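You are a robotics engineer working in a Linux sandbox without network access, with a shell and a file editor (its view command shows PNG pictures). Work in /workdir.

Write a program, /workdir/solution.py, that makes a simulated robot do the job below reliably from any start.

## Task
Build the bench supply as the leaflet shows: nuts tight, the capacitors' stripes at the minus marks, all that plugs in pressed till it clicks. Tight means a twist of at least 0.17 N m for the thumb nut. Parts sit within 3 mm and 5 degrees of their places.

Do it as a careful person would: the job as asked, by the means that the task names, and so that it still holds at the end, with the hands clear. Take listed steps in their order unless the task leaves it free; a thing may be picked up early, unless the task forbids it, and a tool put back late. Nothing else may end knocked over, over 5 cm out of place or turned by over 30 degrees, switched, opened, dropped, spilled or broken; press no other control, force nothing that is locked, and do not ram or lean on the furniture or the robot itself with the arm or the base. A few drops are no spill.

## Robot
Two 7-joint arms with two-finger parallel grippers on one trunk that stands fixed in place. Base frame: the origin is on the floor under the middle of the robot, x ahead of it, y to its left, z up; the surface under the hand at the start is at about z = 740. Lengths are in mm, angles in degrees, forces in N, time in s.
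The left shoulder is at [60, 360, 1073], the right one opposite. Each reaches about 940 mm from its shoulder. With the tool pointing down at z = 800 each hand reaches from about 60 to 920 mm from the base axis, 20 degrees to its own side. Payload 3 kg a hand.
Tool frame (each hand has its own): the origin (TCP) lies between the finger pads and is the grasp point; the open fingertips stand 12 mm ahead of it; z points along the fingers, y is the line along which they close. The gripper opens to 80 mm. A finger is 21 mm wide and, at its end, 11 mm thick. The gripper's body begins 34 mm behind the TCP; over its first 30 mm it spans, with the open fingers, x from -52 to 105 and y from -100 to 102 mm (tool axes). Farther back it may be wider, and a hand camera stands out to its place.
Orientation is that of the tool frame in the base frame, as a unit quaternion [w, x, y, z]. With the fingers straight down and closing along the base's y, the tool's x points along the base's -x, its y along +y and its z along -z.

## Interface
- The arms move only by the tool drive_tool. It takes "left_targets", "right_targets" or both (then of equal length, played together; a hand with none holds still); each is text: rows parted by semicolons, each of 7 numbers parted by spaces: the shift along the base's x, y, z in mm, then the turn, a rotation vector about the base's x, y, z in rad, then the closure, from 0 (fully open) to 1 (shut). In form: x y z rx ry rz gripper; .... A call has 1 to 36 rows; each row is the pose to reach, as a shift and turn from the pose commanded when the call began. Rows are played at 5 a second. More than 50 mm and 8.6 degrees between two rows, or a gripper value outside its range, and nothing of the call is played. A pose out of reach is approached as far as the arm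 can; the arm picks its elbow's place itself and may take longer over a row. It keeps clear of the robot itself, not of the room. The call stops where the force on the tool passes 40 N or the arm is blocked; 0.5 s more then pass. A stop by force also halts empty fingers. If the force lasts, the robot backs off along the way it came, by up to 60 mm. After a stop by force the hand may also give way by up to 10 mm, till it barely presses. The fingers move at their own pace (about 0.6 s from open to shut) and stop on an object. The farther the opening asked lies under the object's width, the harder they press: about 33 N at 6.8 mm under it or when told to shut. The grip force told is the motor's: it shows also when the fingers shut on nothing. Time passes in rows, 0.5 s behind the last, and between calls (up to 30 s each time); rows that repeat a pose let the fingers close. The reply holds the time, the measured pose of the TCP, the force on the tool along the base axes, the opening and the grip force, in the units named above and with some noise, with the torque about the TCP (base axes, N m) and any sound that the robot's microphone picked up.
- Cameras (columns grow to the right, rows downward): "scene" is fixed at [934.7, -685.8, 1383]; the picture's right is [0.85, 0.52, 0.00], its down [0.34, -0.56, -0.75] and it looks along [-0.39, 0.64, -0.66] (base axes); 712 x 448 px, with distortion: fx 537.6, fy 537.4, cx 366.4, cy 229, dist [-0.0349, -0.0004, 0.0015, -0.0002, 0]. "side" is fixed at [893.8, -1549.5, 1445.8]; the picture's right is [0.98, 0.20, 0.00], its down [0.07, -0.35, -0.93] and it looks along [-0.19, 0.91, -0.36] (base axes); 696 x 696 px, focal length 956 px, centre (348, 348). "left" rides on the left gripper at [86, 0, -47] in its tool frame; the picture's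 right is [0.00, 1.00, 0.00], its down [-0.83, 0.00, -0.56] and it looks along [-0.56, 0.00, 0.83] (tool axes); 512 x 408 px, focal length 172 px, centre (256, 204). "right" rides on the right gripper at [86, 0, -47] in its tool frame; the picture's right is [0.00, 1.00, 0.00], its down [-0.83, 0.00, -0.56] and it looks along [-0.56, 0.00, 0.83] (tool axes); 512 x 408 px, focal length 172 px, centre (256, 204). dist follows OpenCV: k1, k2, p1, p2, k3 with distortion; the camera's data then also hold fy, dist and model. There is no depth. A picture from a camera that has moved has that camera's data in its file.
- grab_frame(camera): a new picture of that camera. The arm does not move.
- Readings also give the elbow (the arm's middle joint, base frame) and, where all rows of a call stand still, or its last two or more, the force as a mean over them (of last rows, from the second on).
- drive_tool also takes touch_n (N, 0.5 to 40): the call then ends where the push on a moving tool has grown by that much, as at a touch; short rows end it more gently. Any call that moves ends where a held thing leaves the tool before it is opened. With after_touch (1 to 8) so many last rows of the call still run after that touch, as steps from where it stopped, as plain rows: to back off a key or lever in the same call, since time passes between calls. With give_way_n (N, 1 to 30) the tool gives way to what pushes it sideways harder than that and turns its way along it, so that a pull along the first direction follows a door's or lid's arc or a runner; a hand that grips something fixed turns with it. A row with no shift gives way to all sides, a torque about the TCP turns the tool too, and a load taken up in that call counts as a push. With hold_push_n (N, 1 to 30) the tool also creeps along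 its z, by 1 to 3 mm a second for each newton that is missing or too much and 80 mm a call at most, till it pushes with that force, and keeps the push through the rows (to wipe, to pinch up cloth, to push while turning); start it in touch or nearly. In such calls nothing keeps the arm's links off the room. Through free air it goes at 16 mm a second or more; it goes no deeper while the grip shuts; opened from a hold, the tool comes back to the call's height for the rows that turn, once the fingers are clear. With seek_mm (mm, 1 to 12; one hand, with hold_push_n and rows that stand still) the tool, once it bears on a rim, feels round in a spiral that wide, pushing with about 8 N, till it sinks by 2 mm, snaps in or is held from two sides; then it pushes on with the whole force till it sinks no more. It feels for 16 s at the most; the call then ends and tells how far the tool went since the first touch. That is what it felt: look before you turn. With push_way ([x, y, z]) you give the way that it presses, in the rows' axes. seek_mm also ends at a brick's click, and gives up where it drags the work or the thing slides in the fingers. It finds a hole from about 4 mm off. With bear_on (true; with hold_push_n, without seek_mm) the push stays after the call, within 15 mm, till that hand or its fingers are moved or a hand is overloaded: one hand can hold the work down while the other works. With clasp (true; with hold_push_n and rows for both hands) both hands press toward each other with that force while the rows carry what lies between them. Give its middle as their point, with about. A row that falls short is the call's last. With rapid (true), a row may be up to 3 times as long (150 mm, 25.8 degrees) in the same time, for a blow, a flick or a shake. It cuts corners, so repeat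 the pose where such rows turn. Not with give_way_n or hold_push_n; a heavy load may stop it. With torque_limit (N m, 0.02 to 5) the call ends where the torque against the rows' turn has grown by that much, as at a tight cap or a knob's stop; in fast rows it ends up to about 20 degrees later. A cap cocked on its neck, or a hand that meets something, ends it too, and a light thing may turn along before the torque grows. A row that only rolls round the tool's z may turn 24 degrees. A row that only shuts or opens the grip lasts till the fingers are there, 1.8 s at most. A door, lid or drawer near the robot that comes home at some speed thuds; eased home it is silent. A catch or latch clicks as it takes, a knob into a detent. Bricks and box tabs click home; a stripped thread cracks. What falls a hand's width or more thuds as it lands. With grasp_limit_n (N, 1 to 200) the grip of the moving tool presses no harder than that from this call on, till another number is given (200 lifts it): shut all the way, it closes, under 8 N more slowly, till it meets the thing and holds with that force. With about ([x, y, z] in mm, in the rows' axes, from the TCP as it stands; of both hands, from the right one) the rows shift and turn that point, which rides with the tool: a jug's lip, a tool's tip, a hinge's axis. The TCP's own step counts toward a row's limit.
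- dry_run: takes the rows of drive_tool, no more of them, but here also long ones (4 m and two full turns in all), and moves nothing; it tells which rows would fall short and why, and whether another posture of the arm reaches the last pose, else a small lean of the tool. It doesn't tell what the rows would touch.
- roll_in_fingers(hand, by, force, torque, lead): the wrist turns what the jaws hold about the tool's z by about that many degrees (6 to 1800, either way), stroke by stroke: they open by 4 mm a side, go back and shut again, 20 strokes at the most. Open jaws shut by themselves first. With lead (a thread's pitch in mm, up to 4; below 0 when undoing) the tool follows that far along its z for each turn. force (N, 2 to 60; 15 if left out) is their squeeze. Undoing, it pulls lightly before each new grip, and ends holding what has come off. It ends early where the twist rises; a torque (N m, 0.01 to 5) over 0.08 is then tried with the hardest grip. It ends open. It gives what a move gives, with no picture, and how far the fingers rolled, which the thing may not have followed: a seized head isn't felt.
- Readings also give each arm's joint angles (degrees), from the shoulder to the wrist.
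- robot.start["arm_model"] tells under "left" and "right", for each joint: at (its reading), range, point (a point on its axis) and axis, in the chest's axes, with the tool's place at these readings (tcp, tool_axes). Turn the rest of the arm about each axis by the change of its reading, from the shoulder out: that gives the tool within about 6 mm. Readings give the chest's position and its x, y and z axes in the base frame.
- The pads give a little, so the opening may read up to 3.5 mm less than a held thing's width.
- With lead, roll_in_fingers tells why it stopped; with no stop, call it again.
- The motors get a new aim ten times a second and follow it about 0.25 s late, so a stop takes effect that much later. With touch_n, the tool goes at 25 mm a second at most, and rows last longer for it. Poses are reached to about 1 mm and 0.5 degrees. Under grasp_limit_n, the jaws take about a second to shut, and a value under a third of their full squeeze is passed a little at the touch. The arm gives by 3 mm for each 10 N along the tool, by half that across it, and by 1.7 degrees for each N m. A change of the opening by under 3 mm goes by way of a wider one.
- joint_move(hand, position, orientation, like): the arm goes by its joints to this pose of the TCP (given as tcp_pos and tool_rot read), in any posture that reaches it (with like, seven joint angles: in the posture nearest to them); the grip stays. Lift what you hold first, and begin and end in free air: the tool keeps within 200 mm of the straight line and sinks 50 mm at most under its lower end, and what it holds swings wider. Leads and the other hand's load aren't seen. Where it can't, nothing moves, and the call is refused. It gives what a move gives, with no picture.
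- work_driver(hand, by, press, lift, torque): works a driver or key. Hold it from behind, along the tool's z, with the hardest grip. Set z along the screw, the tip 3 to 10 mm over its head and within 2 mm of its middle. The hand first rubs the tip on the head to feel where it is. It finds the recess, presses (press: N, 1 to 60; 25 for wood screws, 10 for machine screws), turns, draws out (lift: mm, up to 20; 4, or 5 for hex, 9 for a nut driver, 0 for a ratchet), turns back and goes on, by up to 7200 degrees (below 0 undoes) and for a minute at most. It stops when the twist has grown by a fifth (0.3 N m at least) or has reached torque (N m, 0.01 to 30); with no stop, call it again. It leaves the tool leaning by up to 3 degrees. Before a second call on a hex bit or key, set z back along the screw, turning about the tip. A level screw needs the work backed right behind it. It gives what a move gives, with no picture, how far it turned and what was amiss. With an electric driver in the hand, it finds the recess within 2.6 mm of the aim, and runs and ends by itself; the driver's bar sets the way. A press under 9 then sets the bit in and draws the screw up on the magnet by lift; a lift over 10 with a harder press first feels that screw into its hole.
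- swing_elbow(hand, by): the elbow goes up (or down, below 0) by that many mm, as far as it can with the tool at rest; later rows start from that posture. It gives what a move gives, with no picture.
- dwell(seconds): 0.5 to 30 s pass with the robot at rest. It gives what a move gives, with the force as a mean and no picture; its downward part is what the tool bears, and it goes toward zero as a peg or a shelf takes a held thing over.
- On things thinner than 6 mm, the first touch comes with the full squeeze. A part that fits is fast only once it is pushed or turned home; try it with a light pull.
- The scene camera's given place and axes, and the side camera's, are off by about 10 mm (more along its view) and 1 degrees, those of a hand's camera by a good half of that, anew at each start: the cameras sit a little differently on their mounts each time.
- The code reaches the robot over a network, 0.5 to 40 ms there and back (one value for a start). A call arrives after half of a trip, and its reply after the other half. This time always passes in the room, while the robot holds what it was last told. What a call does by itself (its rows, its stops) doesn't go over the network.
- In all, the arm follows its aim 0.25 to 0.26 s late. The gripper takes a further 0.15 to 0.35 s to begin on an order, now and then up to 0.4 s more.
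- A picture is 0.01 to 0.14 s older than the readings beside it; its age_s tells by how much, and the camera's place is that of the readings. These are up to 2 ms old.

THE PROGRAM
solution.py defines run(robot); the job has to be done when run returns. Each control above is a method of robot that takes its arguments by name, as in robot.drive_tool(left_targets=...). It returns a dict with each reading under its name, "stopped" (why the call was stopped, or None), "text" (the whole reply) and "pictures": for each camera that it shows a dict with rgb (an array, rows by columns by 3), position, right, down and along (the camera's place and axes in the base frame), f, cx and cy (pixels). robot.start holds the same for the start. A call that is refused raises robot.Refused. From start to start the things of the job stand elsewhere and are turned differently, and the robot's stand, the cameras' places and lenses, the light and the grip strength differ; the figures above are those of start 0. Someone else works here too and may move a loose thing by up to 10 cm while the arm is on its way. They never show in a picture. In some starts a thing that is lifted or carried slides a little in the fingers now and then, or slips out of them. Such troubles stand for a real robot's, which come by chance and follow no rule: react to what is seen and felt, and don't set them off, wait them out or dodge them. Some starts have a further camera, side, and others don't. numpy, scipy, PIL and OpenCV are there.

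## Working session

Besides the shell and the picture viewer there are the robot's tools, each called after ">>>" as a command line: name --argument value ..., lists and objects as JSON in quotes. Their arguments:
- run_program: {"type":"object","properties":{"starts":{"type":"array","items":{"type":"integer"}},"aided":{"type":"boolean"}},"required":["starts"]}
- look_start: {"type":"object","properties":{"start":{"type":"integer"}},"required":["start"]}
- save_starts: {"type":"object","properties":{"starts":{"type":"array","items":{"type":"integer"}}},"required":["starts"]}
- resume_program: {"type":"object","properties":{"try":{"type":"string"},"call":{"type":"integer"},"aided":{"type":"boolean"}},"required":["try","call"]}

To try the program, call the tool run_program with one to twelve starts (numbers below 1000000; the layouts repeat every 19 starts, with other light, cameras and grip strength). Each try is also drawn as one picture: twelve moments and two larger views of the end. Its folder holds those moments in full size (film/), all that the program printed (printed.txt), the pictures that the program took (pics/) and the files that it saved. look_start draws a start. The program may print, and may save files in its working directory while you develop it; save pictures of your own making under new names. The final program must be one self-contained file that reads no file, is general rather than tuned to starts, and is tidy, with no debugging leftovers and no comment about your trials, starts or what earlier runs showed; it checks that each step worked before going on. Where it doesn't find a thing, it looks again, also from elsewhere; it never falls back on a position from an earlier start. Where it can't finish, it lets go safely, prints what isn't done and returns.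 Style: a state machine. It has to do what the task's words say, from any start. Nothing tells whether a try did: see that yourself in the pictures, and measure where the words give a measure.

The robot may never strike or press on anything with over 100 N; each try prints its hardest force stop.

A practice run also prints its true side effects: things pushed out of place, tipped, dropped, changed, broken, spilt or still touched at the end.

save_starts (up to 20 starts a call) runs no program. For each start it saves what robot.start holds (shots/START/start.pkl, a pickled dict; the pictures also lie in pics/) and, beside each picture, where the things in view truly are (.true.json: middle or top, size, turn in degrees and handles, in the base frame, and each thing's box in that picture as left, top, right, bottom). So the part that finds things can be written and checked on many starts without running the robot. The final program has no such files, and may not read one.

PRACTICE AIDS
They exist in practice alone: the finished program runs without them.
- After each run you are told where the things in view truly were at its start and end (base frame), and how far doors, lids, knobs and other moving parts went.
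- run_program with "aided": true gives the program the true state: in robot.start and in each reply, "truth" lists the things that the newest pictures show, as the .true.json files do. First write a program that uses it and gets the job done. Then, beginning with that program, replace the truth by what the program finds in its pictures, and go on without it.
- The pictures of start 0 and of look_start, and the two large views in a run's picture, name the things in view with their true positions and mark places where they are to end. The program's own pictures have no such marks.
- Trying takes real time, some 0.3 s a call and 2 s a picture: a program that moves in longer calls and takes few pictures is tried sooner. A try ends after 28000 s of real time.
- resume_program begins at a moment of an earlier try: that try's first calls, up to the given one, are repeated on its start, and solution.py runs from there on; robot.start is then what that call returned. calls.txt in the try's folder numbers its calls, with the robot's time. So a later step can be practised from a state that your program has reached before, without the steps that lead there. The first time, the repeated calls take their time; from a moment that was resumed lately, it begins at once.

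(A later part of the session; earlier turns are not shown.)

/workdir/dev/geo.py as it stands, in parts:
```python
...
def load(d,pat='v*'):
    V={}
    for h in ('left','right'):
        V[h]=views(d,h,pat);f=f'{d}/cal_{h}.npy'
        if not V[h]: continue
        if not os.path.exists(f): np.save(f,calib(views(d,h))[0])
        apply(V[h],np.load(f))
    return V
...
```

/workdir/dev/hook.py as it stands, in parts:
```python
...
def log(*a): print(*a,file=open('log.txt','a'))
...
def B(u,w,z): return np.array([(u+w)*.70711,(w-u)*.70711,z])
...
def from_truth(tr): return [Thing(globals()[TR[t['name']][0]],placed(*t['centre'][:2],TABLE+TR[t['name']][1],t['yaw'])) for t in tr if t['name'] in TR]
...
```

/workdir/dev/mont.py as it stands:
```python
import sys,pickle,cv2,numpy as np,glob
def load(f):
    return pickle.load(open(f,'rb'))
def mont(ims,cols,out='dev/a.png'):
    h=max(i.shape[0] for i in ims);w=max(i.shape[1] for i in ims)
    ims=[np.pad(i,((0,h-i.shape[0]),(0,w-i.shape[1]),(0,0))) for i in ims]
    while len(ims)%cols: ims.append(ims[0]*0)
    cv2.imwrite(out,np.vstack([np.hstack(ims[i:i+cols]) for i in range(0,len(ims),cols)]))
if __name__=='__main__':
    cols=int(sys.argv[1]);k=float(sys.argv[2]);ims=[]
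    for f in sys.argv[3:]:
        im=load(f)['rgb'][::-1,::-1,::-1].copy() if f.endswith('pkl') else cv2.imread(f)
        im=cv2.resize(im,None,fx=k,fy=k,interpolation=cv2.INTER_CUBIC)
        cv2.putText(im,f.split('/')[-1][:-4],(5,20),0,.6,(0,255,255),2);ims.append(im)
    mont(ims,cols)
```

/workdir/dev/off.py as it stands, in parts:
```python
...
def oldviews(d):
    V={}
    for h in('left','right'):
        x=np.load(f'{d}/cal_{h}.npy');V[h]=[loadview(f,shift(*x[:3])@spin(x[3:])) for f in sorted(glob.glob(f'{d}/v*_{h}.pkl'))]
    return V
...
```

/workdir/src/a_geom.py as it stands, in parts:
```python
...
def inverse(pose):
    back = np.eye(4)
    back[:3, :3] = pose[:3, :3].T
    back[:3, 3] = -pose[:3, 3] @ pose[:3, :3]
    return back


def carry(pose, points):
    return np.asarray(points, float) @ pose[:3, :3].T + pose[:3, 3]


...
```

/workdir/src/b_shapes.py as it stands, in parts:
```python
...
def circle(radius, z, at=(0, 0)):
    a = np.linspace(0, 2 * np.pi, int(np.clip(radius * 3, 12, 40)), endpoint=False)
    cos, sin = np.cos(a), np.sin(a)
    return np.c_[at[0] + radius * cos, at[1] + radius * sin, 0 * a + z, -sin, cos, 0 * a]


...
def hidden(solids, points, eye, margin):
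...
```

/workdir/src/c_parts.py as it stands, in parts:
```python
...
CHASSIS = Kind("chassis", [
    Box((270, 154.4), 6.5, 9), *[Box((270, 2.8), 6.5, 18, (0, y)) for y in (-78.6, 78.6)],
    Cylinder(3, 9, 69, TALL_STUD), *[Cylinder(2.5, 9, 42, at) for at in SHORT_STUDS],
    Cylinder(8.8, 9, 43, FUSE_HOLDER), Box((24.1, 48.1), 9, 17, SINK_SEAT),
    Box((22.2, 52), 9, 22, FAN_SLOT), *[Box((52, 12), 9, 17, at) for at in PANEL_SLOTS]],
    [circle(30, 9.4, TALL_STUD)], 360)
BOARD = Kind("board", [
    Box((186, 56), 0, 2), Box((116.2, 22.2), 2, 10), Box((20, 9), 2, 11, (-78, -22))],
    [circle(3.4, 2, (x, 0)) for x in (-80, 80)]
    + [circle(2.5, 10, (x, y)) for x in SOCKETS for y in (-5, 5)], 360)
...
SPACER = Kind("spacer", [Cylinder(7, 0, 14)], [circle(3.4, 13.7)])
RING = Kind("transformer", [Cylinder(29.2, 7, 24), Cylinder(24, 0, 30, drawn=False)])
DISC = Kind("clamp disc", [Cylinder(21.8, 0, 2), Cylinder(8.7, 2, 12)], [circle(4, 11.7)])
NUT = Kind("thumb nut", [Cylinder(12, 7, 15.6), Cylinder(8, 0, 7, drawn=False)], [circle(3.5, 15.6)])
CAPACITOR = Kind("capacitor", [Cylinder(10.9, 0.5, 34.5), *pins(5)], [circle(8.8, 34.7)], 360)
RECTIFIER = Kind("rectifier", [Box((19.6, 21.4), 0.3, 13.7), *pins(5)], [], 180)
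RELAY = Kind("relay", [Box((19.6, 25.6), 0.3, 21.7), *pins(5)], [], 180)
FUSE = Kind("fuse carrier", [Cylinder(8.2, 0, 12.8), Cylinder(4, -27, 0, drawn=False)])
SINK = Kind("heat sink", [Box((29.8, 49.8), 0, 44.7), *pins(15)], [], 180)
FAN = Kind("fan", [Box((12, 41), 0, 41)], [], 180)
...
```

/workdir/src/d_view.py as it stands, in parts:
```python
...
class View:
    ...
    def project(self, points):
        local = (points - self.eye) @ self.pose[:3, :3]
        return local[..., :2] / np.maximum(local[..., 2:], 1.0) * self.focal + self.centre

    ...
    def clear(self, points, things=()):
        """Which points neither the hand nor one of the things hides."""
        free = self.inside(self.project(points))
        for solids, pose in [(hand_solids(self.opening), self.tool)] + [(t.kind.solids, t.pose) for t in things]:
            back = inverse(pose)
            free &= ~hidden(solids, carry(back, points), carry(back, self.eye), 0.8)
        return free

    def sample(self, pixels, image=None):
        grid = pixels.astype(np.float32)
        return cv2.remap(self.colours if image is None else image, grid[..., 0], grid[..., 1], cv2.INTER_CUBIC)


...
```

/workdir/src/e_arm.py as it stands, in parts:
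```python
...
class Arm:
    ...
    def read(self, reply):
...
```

View /workdir/dev/a.png

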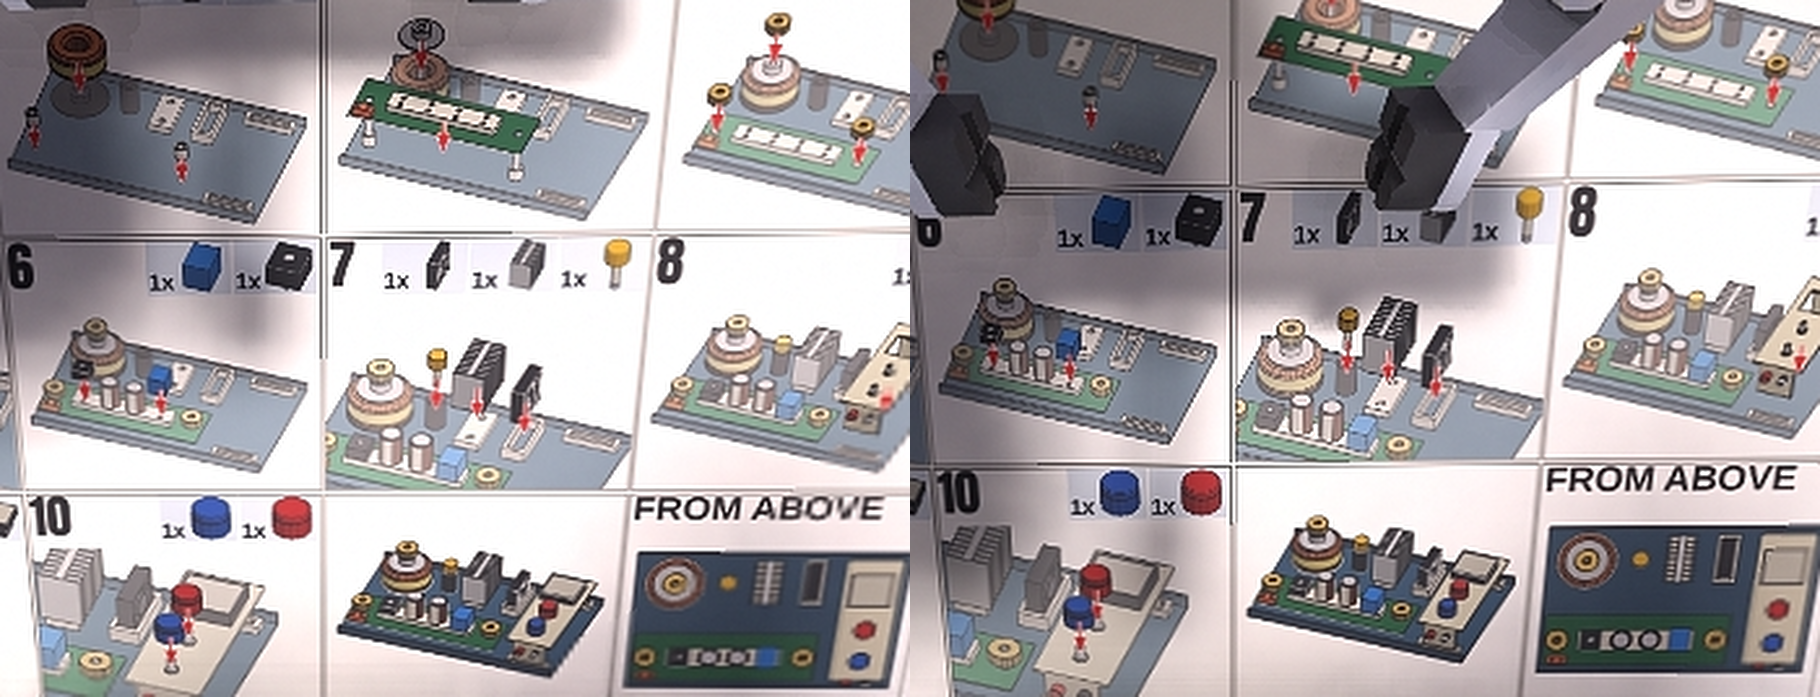

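```bash
cd /workdir && cat > /tmp/t.py <<'E'
exec(open('/workdir/dev/off.py').read())
np.set_printoptions(suppress=True,linewidth=170,precision=2)
from collections import defaultdict
D=defaultdict(list)
pts={CHASSIS:[(x,-15,9) for x in range(-100,100,10)],BOARD:[(x,20,2) for x in range(-80,80,10)],RING:circle(20,30)[:,:3],DISC:circle(15,2)[:,:3],SPACER:circle(5.2,14)[:,:3],NUT:circle(8,16)[:,:3],CAPACITOR:circle(10.9,20)[:,:3],RECTIFIER:circle(7,14)[:,:3],RELAY:circle(6,22)[:,:3],FUSE:circle(5,13)[:,:3],SINK:[(0,y,45) for y in range(-20,20,3)],FAN:[(0,y,41) for y in range(-16,16,3)]}
for s in (3,4,7,8,10,13,15,17,18):
    V=oldviews(f'runs/005_start{s}');T=from_truth(json.load(open(f'shots/{s}/pics/000_scene.true.json'))['things'])
    G=np.array([B(u,w,740) for u in range(160,840,10) for w in range(250,570,10)])
    for h in V:
        c=[];per=[]
        for v in V[h]:
            g=G[v.clear(G,T)&(np.linalg.norm(G-v.eye,axis=1)<350)];c.append(v.sample(v.project(g)[None])[0]);per.append(np.median(c[-1]))
        tab=np.median(np.vstack(c),0);print(s,h,tab,np.array(per).round())
        for t in T:
            P=carry(t.pose,pts[t.kind]);cs=[]
            for v in V[h]:
                if np.linalg.norm(t.pose[:3,3]-v.eye)>280: continue
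                ok=v.clear(P,[o for o in T if o is not t])&~hidden(t.kind.solids,np.array(pts[t.kind],float),carry(inverse(t.pose),v.eye),-.5)
                if ok.sum()>3: cs.append(np.median(v.sample(v.project(P[ok])[None])[0],0)/tab)
            if len(cs)>2: D[t.kind.name]+=cs
for k,c in D.items():
    c=np.array(c);l=np.log(np.maximum(c,.03));m=l.mean(1);a=l[:,0]-l[:,1];b=l[:,2]-l[:,1]
    print(k.ljust(13),len(c),'rgb',np.median(c,0),'bright',np.exp(np.percentile(m,[3,25,50,75,97])),'r-g',np.percentile(a,[3,50,97]),'b-g',np.percentile(b,[3,50,97]))
E
python3 /tmp/t.py
```

```text
3 left [154.33 161.98 184.69] [174. 159. 181. 144. 162. 169. 140. 144. 181. 172.]
3 right [84.63 82.47 86.22] [99. 72. 91. 64. 96. 73. 89. 82. 85. 84.]
4 left [158.07 154.64 167.8 ] [162. 147. 157. 129. 162. 179. 142. 165. 165. 174.]
4 right [152.13 147.14 147.88] [179. 121. 169. 148. 124. 122. 140. 165. 157. 166.]
7 left [136.92 151.95 175.62] [160. 177. 155. 144. 150. 135. 134. 143. 160. 171.]
7 right [136.29 134.29 139.33] [147. 127. 125. 101. 145. 126. 125. 156. 164. 149.]
8 left [174.76 174.4  190.67] [195. 199. 186. 139. 168. 192. 170. 166. 204. 185.]
8 right [137.11 126.23 121.97] [123. 109. 131. 115. 141. 142. 138. 126. 122. 154.]
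10 left [145.62 152.95 173.48] [168. 166. 166. 110. 151. 162. 132. 154. 171. 172.]
10 right [150.25 144.54 146.84] [167. 117. 142. 128. 162. 124. 152. 153. 151. 157.]
13 left [144.87 150.16 171.7 ] [178. 160. 154. 129. 143. 145. 146. 168. 166. 177.]
13 right [136.76 136.32 144.84] [153. 113. 132. 112. 158. 138. 138. 138. 147. 150.]
15 left [153.37 154.57 177.28] [170. 155. 160. 116. 175. 163. 154. 146. 160. 157.]
15 right [148.82 140.67 152.58] [167. 124. 152. 124. 174. 143. 152. 143. 129. 166.]
17 left [156.03 145.02 149.12] [175. 157. 158. 126. 134. 164. 123. 124. 168. 162.]
17 right [142.23 132.27 130.75] [142. 104. 133. 120. 141. 137. 147. 151. 123. 161.]
18 left [140.42 139.44 153.96] [158. 127. 141. 102. 161. 144. 133. 144. 162. 144.]
18 right [128.15 119.59 123.47] [134.  90. 121.  98. 145. 125. 125. 133. 118. 133.]
chassis       76 rgb [0.67 0.86 1.04] bright [0.37 0.74 0.85 0.93 1.05] r-g [-0.33 -0.26 -0.13] b-g [0.11 0.2  0.34]
transformer   37 rgb [1.17 0.62 0.37] bright [0.47 0.57 0.65 0.79 1.62] r-g [-0.    0.63  0.67] b-g [-0.56 -0.51 -0.09]
clamp disc    57 rgb [1.46 1.46 1.38] bright [0.87 1.29 1.43 1.56 1.67] r-g [-0.03  0.02  0.05] b-g [-0.13 -0.05  0.01]
spacer        82 rgb [1.45 1.46 1.34] bright [0.68 0.92 1.42 1.54 1.62] r-g [-0.02  0.02  0.04] b-g [-0.13 -0.05  0.01]
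board         40 rgb [0.23 0.46 0.34] bright [0.24 0.28 0.34 0.37 0.54] r-g [-1.01 -0.62 -0.26] b-g [-0.47 -0.32 -0.2 ]
thumb nut     158 rgb [1.15 0.92 0.43] bright [0.38 0.63 0.77 1.03 1.52] r-g [0.   0.22 0.27] b-g [-0.86 -0.78 -0.22]
fan           43 rgb [0.35 0.36 0.4 ] bright [0.25 0.3  0.37 0.44 0.49] r-g [-0.04 -0.01  0.02] b-g [0.07 0.12 0.2 ]
capacitor     76 rgb [0.71 0.52 0.41] bright [0.3  0.41 0.54 0.72 1.04] r-g [0.18 0.3  0.44] b-g [-0.37 -0.23 -0.06]
rectifier     55 rgb [0.65 0.67 0.74] bright [0.42 0.54 0.68 0.91 1.21] r-g [-0.04 -0.02 -0.01] b-g [0.05 0.09 0.15]
relay         81 rgb [0.58 1.22 1.74] bright [0.6  0.99 1.09 1.21 1.67] r-g [-0.88 -0.69 -0.14] b-g [0.07 0.39 0.6 ]
fuse carrier  73 rgb [1.71 1.67 0.67] bright [0.6  1.   1.26 1.36 1.51] r-g [-0.03  0.1   0.23] b-g [-1.25 -0.88 -0.53]
heat sink     63 rgb [1.2  1.25 1.36] bright [0.57 1.16 1.27 1.51 1.88] r-g [-0.06 -0.04 -0.01] b-g [-0.04  0.08  0.19]
```

```bash
cd /workdir; ls; wc -l src/* dev/*.py; cat src/a_geom.py src/b_shapes.py
```

```text
dev
pics
runs
shots
solution.py
src
start0
   87 src/a_geom.py
  100 src/b_shapes.py
   59 src/c_parts.py
  160 src/d_view.py
   62 src/e_arm.py
   45 dev/ba.py
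   16 dev/crop.py
   13 dev/e3.py
   29 dev/e4.py
   31 dev/e5.py
   66 dev/geo.py
   46 dev/hook.py
   17 dev/leaf.py
   53 dev/lib0.py
  111 dev/meas.py
   21 dev/meas2.py
   34 dev/meas3.py
   57 dev/meas4.py
    6 dev/mk.py
   15 dev/mont.py
   16 dev/o1.py
   25 dev/off.py
   22 dev/tab.py
   22 dev/tri.py
   27 dev/x1.py
   20 dev/x2.py
   22 dev/x3.py
    9 dev/x4.py
   53 dev/x5.py
   56 dev/xl.py
 1300 total
"""Builds the bench supply: a state machine that finds, picks, sets and checks each part."""
import itertools
import math
from dataclasses import dataclass, field

import cv2
import numpy as np
from scipy.optimize import least_squares
from scipy.spatial.transform import Rotation

TABLE = 740.0
UP = np.array([0.0, 0.0, 1.0])


# ---------------------------------------------------------------- poses (4 x 4, mm, degrees)

def shift(x=0.0, y=0.0, z=0.0):
    pose = np.eye(4)
    pose[:3, 3] = x, y, z
    return pose


def spin(vector):
    pose = np.eye(4)
    pose[:3, :3] = Rotation.from_rotvec(vector).as_matrix()
    return pose


def turn(axis, degrees):
    return spin(np.radians(degrees) * np.eye(3)["xyz".index(axis)])


def placed(x, y, z, yaw=0.0):
    return shift(x, y, z) @ turn("z", yaw)


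def raised(pose, height):
    return shift(z=height) @ pose


def inverse(pose):
    back = np.eye(4)
    back[:3, :3] = pose[:3, :3].T
    back[:3, 3] = -pose[:3, 3] @ pose[:3, :3]
    return back


def carry(pose, points):
    return np.asarray(points, float) @ pose[:3, :3].T + pose[:3, 3]


def twist(start, goal):
    """The turn from start to goal, as a rotation vector in the base frame."""
    return Rotation.from_matrix(goal[:3, :3] @ start[:3, :3].T).as_rotvec()


def angle(start, goal):
    return math.degrees(np.linalg.norm(twist(start, goal)))


def distance(start, goal):
    return float(np.linalg.norm(goal[:3, 3] - start[:3, 3]))


def between(start, goal, share):
    pose = spin(twist(start, goal) * share) @ start
    pose[:3, 3] = start[:3, 3] + (goal[:3, 3] - start[:3, 3]) * share
    return pose


def yaw_of(pose):
    return math.degrees(math.atan2(pose[1, 0] - pose[0, 1], pose[0, 0] + pose[1, 1]))


def tilt_of(pose):
    return math.degrees(math.acos(np.clip(pose[2, 2], -1, 1)))


def wrap(degrees, period=360.0):
    return (degrees + period / 2) % period - period / 2


def pointing_down(yaw, lean=0.0):
    """Fingers down and leaning ahead by lean; the camera is behind them, looking toward yaw."""
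    return turn("z", yaw) @ turn("y", 180 - lean)


# ---------------------------------------------------------------- shapes

def segment(start, end, spacing=3.0):
    start, end = np.array(start, float), np.array(end, float)
    length = np.linalg.norm(end - start)
    count = int(np.clip(length / spacing, 3, 16))
    along = (np.arange(count)[:, None] + 1) / (count + 1)
    return np.hstack([start + (end - start) * along, np.tile((end - start) / length, (count, 1))])


def circle(radius, z, at=(0, 0)):
    a = np.linspace(0, 2 * np.pi, int(np.clip(radius * 3, 12, 40)), endpoint=False)
    cos, sin = np.cos(a), np.sin(a)
    return np.c_[at[0] + radius * cos, at[1] + radius * sin, 0 * a + z, -sin, cos, 0 * a]


def corners(size, at):
    return [(at[0] + i * size[0] / 2, at[1] + j * size[1] / 2)
            for i, j in ((-1, -1), (1, -1), (1, 1), (-1, 1))]


def rectangle(size, z, at=(0, 0)):
    c = corners(size, at)
    return np.vstack([segment((*c[i - 1], z), (*c[i], z)) for i in range(4)])


class Box:
    """An upright box. Edges are rows of a point and its tangent."""

    def __init__(self, size, low, high, at=(0, 0), drawn=True):
        self.size, self.low, self.high, self.at, self.drawn = size, low, high, at, drawn
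        self.middle = np.array([*at, (low + high) / 2])
        self.half = np.array([*size, high - low]) / 2
        self.lines = np.vstack([rectangle(size, low, at), rectangle(size, high, at)]
                               + [segment((*c, low), (*c, high)) for c in corners(size, at)
                                  if high - low > 5])

    def edges(self, eye):
        return self.lines

    def hides(self, points, rays, margin):
        near = (self.middle - self.half - margin - points) / rays
        far = (self.middle + self.half + margin - points) / rays
        return np.maximum(np.minimum(near, far).max(1), 0) < np.minimum(np.maximum(near, far).min(1), 1)

    def gap(self, points):
        out = np.abs(points - self.middle) - self.half
        return np.linalg.norm(np.maximum(out, 0), axis=1) + np.minimum(out.max(1), 0)

    def skin(self, spacing):
        axes = [np.linspace(-h, h, math.ceil(2 * h / spacing) + 1) for h in self.half]
        grid = np.stack(np.meshgrid(*axes), -1).reshape(-1, 3)
        return self.middle + grid[(np.abs(grid) > self.half - 1e-6).any(1)]


class Cylinder:
    """An upright cylinder."""

    def __init__(self, radius, low, high, at=(0, 0), drawn=True):
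        self.radius, self.low, self.high, self.at, self.drawn = radius, low, high, at, drawn
        self.lines = np.vstack([circle(radius, low, at), circle(radius, high, at)])

    def edges(self, eye):
        way = eye[:2] - self.at
        if self.high - self.low < 5 or np.hypot(*way) <= self.radius:
            return self.lines
        bearing, spread = math.atan2(way[1], way[0]), math.acos(self.radius / np.hypot(*way))
        sides = [self.at + self.radius * np.array([math.cos(a), math.sin(a)])
                 for a in (bearing - spread, bearing + spread)]
        return np.vstack([self.lines] + [segment((*s, self.low), (*s, self.high), 2) for s in sides])

    def hides(self, points, rays, margin):
        flat = points[:, :2] - self.at
        a, b = (rays[:, :2] ** 2).sum(1), (flat * rays[:, :2]).sum(1)
        square = b * b - a * ((flat ** 2).sum(1) - (self.radius + margin) ** 2)
        root = np.sqrt(np.maximum(square, 0))
        low = (self.low - margin - points[:, 2]) / rays[:, 2]
        high = (self.high + margin - points[:, 2]) / rays[:, 2]
        enter = np.maximum(np.maximum((-b - root) / a, np.minimum(low, high)), 0)
        return (square > 0) & (enter < np.minimum(np.minimum((root - b) / a, np.maximum(low, high)), 1))

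    def gap(self, points):
        out = np.c_[np.linalg.norm(points[:, :2] - self.at, axis=1) - self.radius,
                    np.maximum(self.low - points[:, 2], points[:, 2] - self.high)]
        return np.linalg.norm(np.maximum(out, 0), axis=1) + np.minimum(out.max(1), 0)

    def skin(self, spacing):
        heights = np.linspace(self.low, self.high, math.ceil((self.high - self.low) / spacing) + 1)
        return np.vstack([circle(self.radius, z, self.at)[:, :3] for z in heights])


def hidden(solids, points, eye, margin):
    rays = eye - points
    rays[np.abs(rays) < 1e-6] = 1e-6
    out = np.zeros(len(points), bool)
    for solid in solids:
        out |= solid.hides(points, rays, margin)
    return out
```

```bash
cd /workdir; cat src/c_parts.py src/d_view.py
```

```text
# ---------------------------------------------------------------- the parts

@dataclass(eq=False)
class Kind:
    """A part's shape about the middle of the face it sits on; x runs along the chassis."""
    name: str
    solids: list
    marks: list = field(default_factory=list)
    period: float = 0.0

    def edges(self, eye):
        return np.vstack([s.edges(eye) for s in self.solids if s.drawn] + self.marks)


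@dataclass(eq=False)
class Thing:
    kind: Kind
    pose: np.ndarray


def pins(spread, radius=1.5):
    return [Cylinder(radius, -7, 0, (0, y), drawn=False) for y in (-spread, spread)]


TALL_STUD, SHORT_STUDS = (-95, 44), ((-117, -43), (43, -43))
FUSE_HOLDER, SINK_SEAT, FAN_SLOT = (-42, 45), (-3, 45), (43, 45)
PANEL_SLOTS = ((101, -66), (101, 66))
SOCKETS = (-45, -15, 14, 44)
WINDOW, SHAFTS = (0, 34.2), ((0, -11.7), (0, -48.7))

CHASSIS = Kind("chassis", [
    Box((270, 154.4), 6.5, 9), *[Box((270, 2.8), 6.5, 18, (0, y)) for y in (-78.6, 78.6)],
    Cylinder(3, 9, 69, TALL_STUD), *[Cylinder(2.5, 9, 42, at) for at in SHORT_STUDS],
    Cylinder(8.8, 9, 43, FUSE_HOLDER), Box((24.1, 48.1), 9, 17, SINK_SEAT),
    Box((22.2, 52), 9, 22, FAN_SLOT), *[Box((52, 12), 9, 17, at) for at in PANEL_SLOTS]],
    [circle(30, 9.4, TALL_STUD)], 360)
BOARD = Kind("board", [
    Box((186, 56), 0, 2), Box((116.2, 22.2), 2, 10), Box((20, 9), 2, 11, (-78, -22))],
    [circle(3.4, 2, (x, 0)) for x in (-80, 80)]
    + [circle(2.5, 10, (x, y)) for x in SOCKETS for y in (-5, 5)], 360)
PANEL = Kind("panel", [
    Box((56, 143), 40, 43), *[Box((40, 3), 0, 40, (0, y)) for y in (-66, 66)],
    *[Cylinder(3, 43, 56, at, drawn=False) for at in SHAFTS]],
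    [rectangle((36, 30), 43, WINDOW)], 360)
SPACER = Kind("spacer", [Cylinder(7, 0, 14)], [circle(3.4, 13.7)])
RING = Kind("transformer", [Cylinder(29.2, 7, 24), Cylinder(24, 0, 30, drawn=False)])
DISC = Kind("clamp disc", [Cylinder(21.8, 0, 2), Cylinder(8.7, 2, 12)], [circle(4, 11.7)])
NUT = Kind("thumb nut", [Cylinder(12, 7, 15.6), Cylinder(8, 0, 7, drawn=False)], [circle(3.5, 15.6)])
CAPACITOR = Kind("capacitor", [Cylinder(10.9, 0.5, 34.5), *pins(5)], [circle(8.8, 34.7)], 360)
RECTIFIER = Kind("rectifier", [Box((19.6, 21.4), 0.3, 13.7), *pins(5)], [], 180)
RELAY = Kind("relay", [Box((19.6, 25.6), 0.3, 21.7), *pins(5)], [], 180)
FUSE = Kind("fuse carrier", [Cylinder(8.2, 0, 12.8), Cylinder(4, -27, 0, drawn=False)])
SINK = Kind("heat sink", [Box((29.8, 49.8), 0, 44.7), *pins(15)], [], 180)
FAN = Kind("fan", [Box((12, 41), 0, 41)], [], 180)
METER = Kind("meter", [Box((42.7, 37), 16, 28.3), Box((33.5, 28), 0, 16)], [rectangle((37.3, 30.2), 28.4)], 360)
RED_KNOB = Kind("red knob", [Cylinder(10.1, 0.5, 16.6)])
BLUE_KNOB = Kind("blue knob", [Cylinder(10.1, 0.5, 16.6)])


# ---------------------------------------------------------------- pictures

class View:
    """One picture of a hand camera, with the hand's pose and opening at that moment."""

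    def __init__(self, picture, tool, opening, mount):
        self.rgb = np.ascontiguousarray(picture["rgb"])
        self.colours = self.rgb.astype(np.float32)
        self.focal = picture["f"]
        self.centre = np.array([picture["cx"], picture["cy"]]) - 0.5
        self.told = shift(*picture["position"])
        self.told[:3, :3] = Rotation.from_matrix(
            np.stack([picture["right"], picture["down"], picture["along"]], 1)).as_matrix()
        self.tool, self.opening = tool, opening
        self.remount(mount)

    def remount(self, mount):
        self.pose = self.told @ mount
        self.eye = self.pose[:3, 3]

    def project(self, points):
        local = (points - self.eye) @ self.pose[:3, :3]
        return local[..., :2] / np.maximum(local[..., 2:], 1.0) * self.focal + self.centre

    def inside(self, pixels, border=5):
        size = np.array(self.rgb.shape[1::-1])
        return ((pixels >= border) & (pixels < size - border)).all(-1)

    def clear(self, points, things=()):
        """Which points neither the hand nor one of the things hides."""
        free = self.inside(self.project(points))
        for solids, pose in [(hand_solids(self.opening), self.tool)] + [(t.kind.solids, t.pose) for t in things]:
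            back = inverse(pose)
            free &= ~hidden(solids, carry(back, points), carry(back, self.eye), 0.8)
        return free

    def sample(self, pixels, image=None):
        grid = pixels.astype(np.float32)
        return cv2.remap(self.colours if image is None else image, grid[..., 0], grid[..., 1], cv2.INTER_CUBIC)


def hand_solids(opening):
    """The fingers and the gripper's body in the tool frame."""
    solids = [Box((64, 204), -100, -34), Box((24, 36), -90, -42, (-42, 0))]
    for side in (-1, 1):
        for inner, outer, low, high, width in ((0, 11, -8, 12, 21), (2, 17, -16, -2, 21),
                                               (4, 22, -24, -10, 21), (4, 27, -34, -20, 22)):
            solids.append(Box((width, outer - inner), low, high, (0, side * (opening + inner + outer) / 2)))
    return solids


def calibrate(views):
    """Finds how the camera really sits on its hand, from points seen in several of the views."""
    sift, found = cv2.SIFT_create(contrastThreshold=0.02, enable_precise_upscale=True), []
    mask = np.full(views[0].rgb.shape[:2], 255, np.uint8)
    mask[250:, :200] = mask[250:, 320:] = mask[350:] = 0
    for view in views:
        keys, looks = sift.detectAndCompute(cv2.cvtColor(view.rgb, cv2.COLOR_RGB2GRAY), mask)
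        rays = np.c_[(np.array([k.pt for k in keys]) - view.centre) / view.focal, np.ones(len(keys))]
        found.append((rays, np.sqrt(looks / looks.sum(1, keepdims=True))))
    pairs = [(i, j, found[i][0][a.queryIdx], found[j][0][a.trainIdx])
             for i, j in itertools.combinations(range(len(views)), 2)
             for a, b in cv2.BFMatcher().knnMatch(found[i][1], found[j][1], k=2)
             if a.distance < 0.72 * b.distance]
    first, second, rays_a, rays_b = map(np.array, zip(*pairs))

    def mount_of(x):
        return shift(*x[:3]) @ spin(x[3:])

    def misses(x):
        poses = np.array([view.told for view in views]) @ mount_of(x)
        one, two = poses[first], poses[second]
        a = np.einsum("nij,nj->ni", one[:, :3, :3], rays_a)
        b = np.einsum("nij,nj->ni", two[:, :3, :3], rays_b)
        base, normal = two[:, :3, 3] - one[:, :3, 3], np.cross(a, b)
        lines = np.c_[np.einsum("nij,ni->nj", one[:, :3, :2], np.cross(b, base)),
                      np.einsum("nij,ni->nj", two[:, :3, :2], np.cross(base, a))]
        depths = [(np.cross(base, ray) * normal).sum(1) / ((normal ** 2).sum(1) + 1e-12) for ray in (b, a)]
        error = (base * normal).sum(1) / (np.linalg.norm(lines, axis=1) + 1e-9) * views[0].focal
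        return error, (np.minimum(*depths) > 40) & (depths[0] < 1500), one[:, :3, 3] + a * depths[0][:, None]

    x, scale = np.zeros(6), np.array([6, 6, 6, 0.02, 0.02, 0.02])
    for limit in (8, 3, 1.5, 0.8, 0.6):
        error, ahead, points = misses(x)
        good = ahead & (np.abs(error) < limit)
        x = least_squares(lambda x: np.r_[misses(x)[0][good], 0.2 * x / scale], x,
                          loss="soft_l1", f_scale=limit / 4, x_scale=scale).x
    return mount_of(x), points[good]


def edge_pixels(view, kind, pose, others):
    """The model's edge points that this view shows: points, pixels and normals in the picture."""
    eye = carry(inverse(pose), view.eye)
    edges = kind.edges(eye)
    edges = edges[~hidden(kind.solids, edges[:, :3], eye, -0.25)]
    points = carry(pose, edges[:, :3])
    pixels = view.project(points)
    tangents = view.project(carry(pose, edges[:, :3] + 0.1 * edges[:, 3:])) - pixels
    lengths = np.linalg.norm(tangents, axis=1)
    keep = view.clear(points, others) & (lengths > 0.015)
    normals = tangents[keep][:, ::-1] * (1, -1) / lengths[keep, None]
    return edges[keep, :3], pixels[keep], normals


def nearest_edges(view, pixels, normals, reach):
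    """How far along each normal the picture has an edge, and how strong it is."""
    steps = np.arange(-reach - 1.5, reach + 1.6, 0.5)
    lines = pixels[:, None] + steps[None, :, None] * normals[:, None]
    across = (normals[:, ::-1] * (-1, 1))[:, None]
    profile = sum(view.sample(lines + k * across) for k in (-1, 0, 1)) / 3
    slope = np.linalg.norm(profile[:, 3:] - profile[:, :-3], axis=2)
    offsets = (steps[3:] + steps[:-3]) / 2
    peaks = (slope[:, 1:-1] >= slope[:, 2:]) & (slope[:, 1:-1] >= slope[:, :-2])
    best = (np.sqrt(slope[:, 1:-1]) * peaks * np.exp(-0.5 * (offsets[1:-1] / reach) ** 2)).argmax(1) + 1
    rows = np.arange(len(pixels))
    before, top, after = (slope[rows, best + k] for k in (-1, 0, 1))
    fine = np.clip(0.25 * (before - after) / np.minimum(before - 2 * top + after, -1e-6), -0.5, 0.5)
    return offsets[best] + fine, top * peaks[rows, best - 1]


STANDING = (20, 20, 0.01, 0.01, 0.01, 20)


def fit(kind, pose, views, others=(), freedom=STANDING, axes=None, reaches=(4, 3, 2, 1.5, 1.5, 1.5)):
    """Moves the model till its edges lie on those of the views.

    freedom tells how far it may shift along and turn about the given axes (mm, degrees).
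    Returns the pose and the share of its edges that the views bear out.
    """
    axes = shift(*pose[:3, 3]) if axes is None else axes
    local, x = inverse(axes) @ pose, np.zeros(6)
    prior = np.diag(0.5 / np.square(freedom))

    def pose_at(x):
        return axes @ shift(*x[:3]) @ spin(np.radians(x[3:])) @ local

    for reach in reaches:
        pose, nudged = pose_at(x), [pose_at(x + 0.01 * unit) for unit in np.eye(6)]
        slopes, errors, strengths = [], [], []
        for view in views:
            points, pixels, normals = edge_pixels(view, kind, pose, others)
            if len(points) < 5:
                continue
            error, strength = nearest_edges(view, pixels, normals, reach)
            slopes.append(np.array([((view.project(carry(p, points)) - pixels) * normals).sum(1) / 0.01
                                    for p in nudged]).T)
            errors.append(error)
            strengths.append(strength)
        if not errors:
            return pose, 0.0
        slope, error = np.vstack(slopes), np.concatenate(errors)
        trust, step = np.clip((np.concatenate(strengths) - 8) / 25, 0, 1), np.zeros(6)
        for _ in range(6):
            weight = trust / (1 + ((error - slope @ step) / (0.3 * reach)) ** 2) ** 2
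            step = np.linalg.solve(slope.T @ (slope * weight[:, None]) + prior,
                                   slope.T @ (weight * error) - prior @ x)
        x += step
    return pose_at(x), float(np.mean((np.abs(error - slope @ step) < 0.8) & (trust > 0.1)))
```

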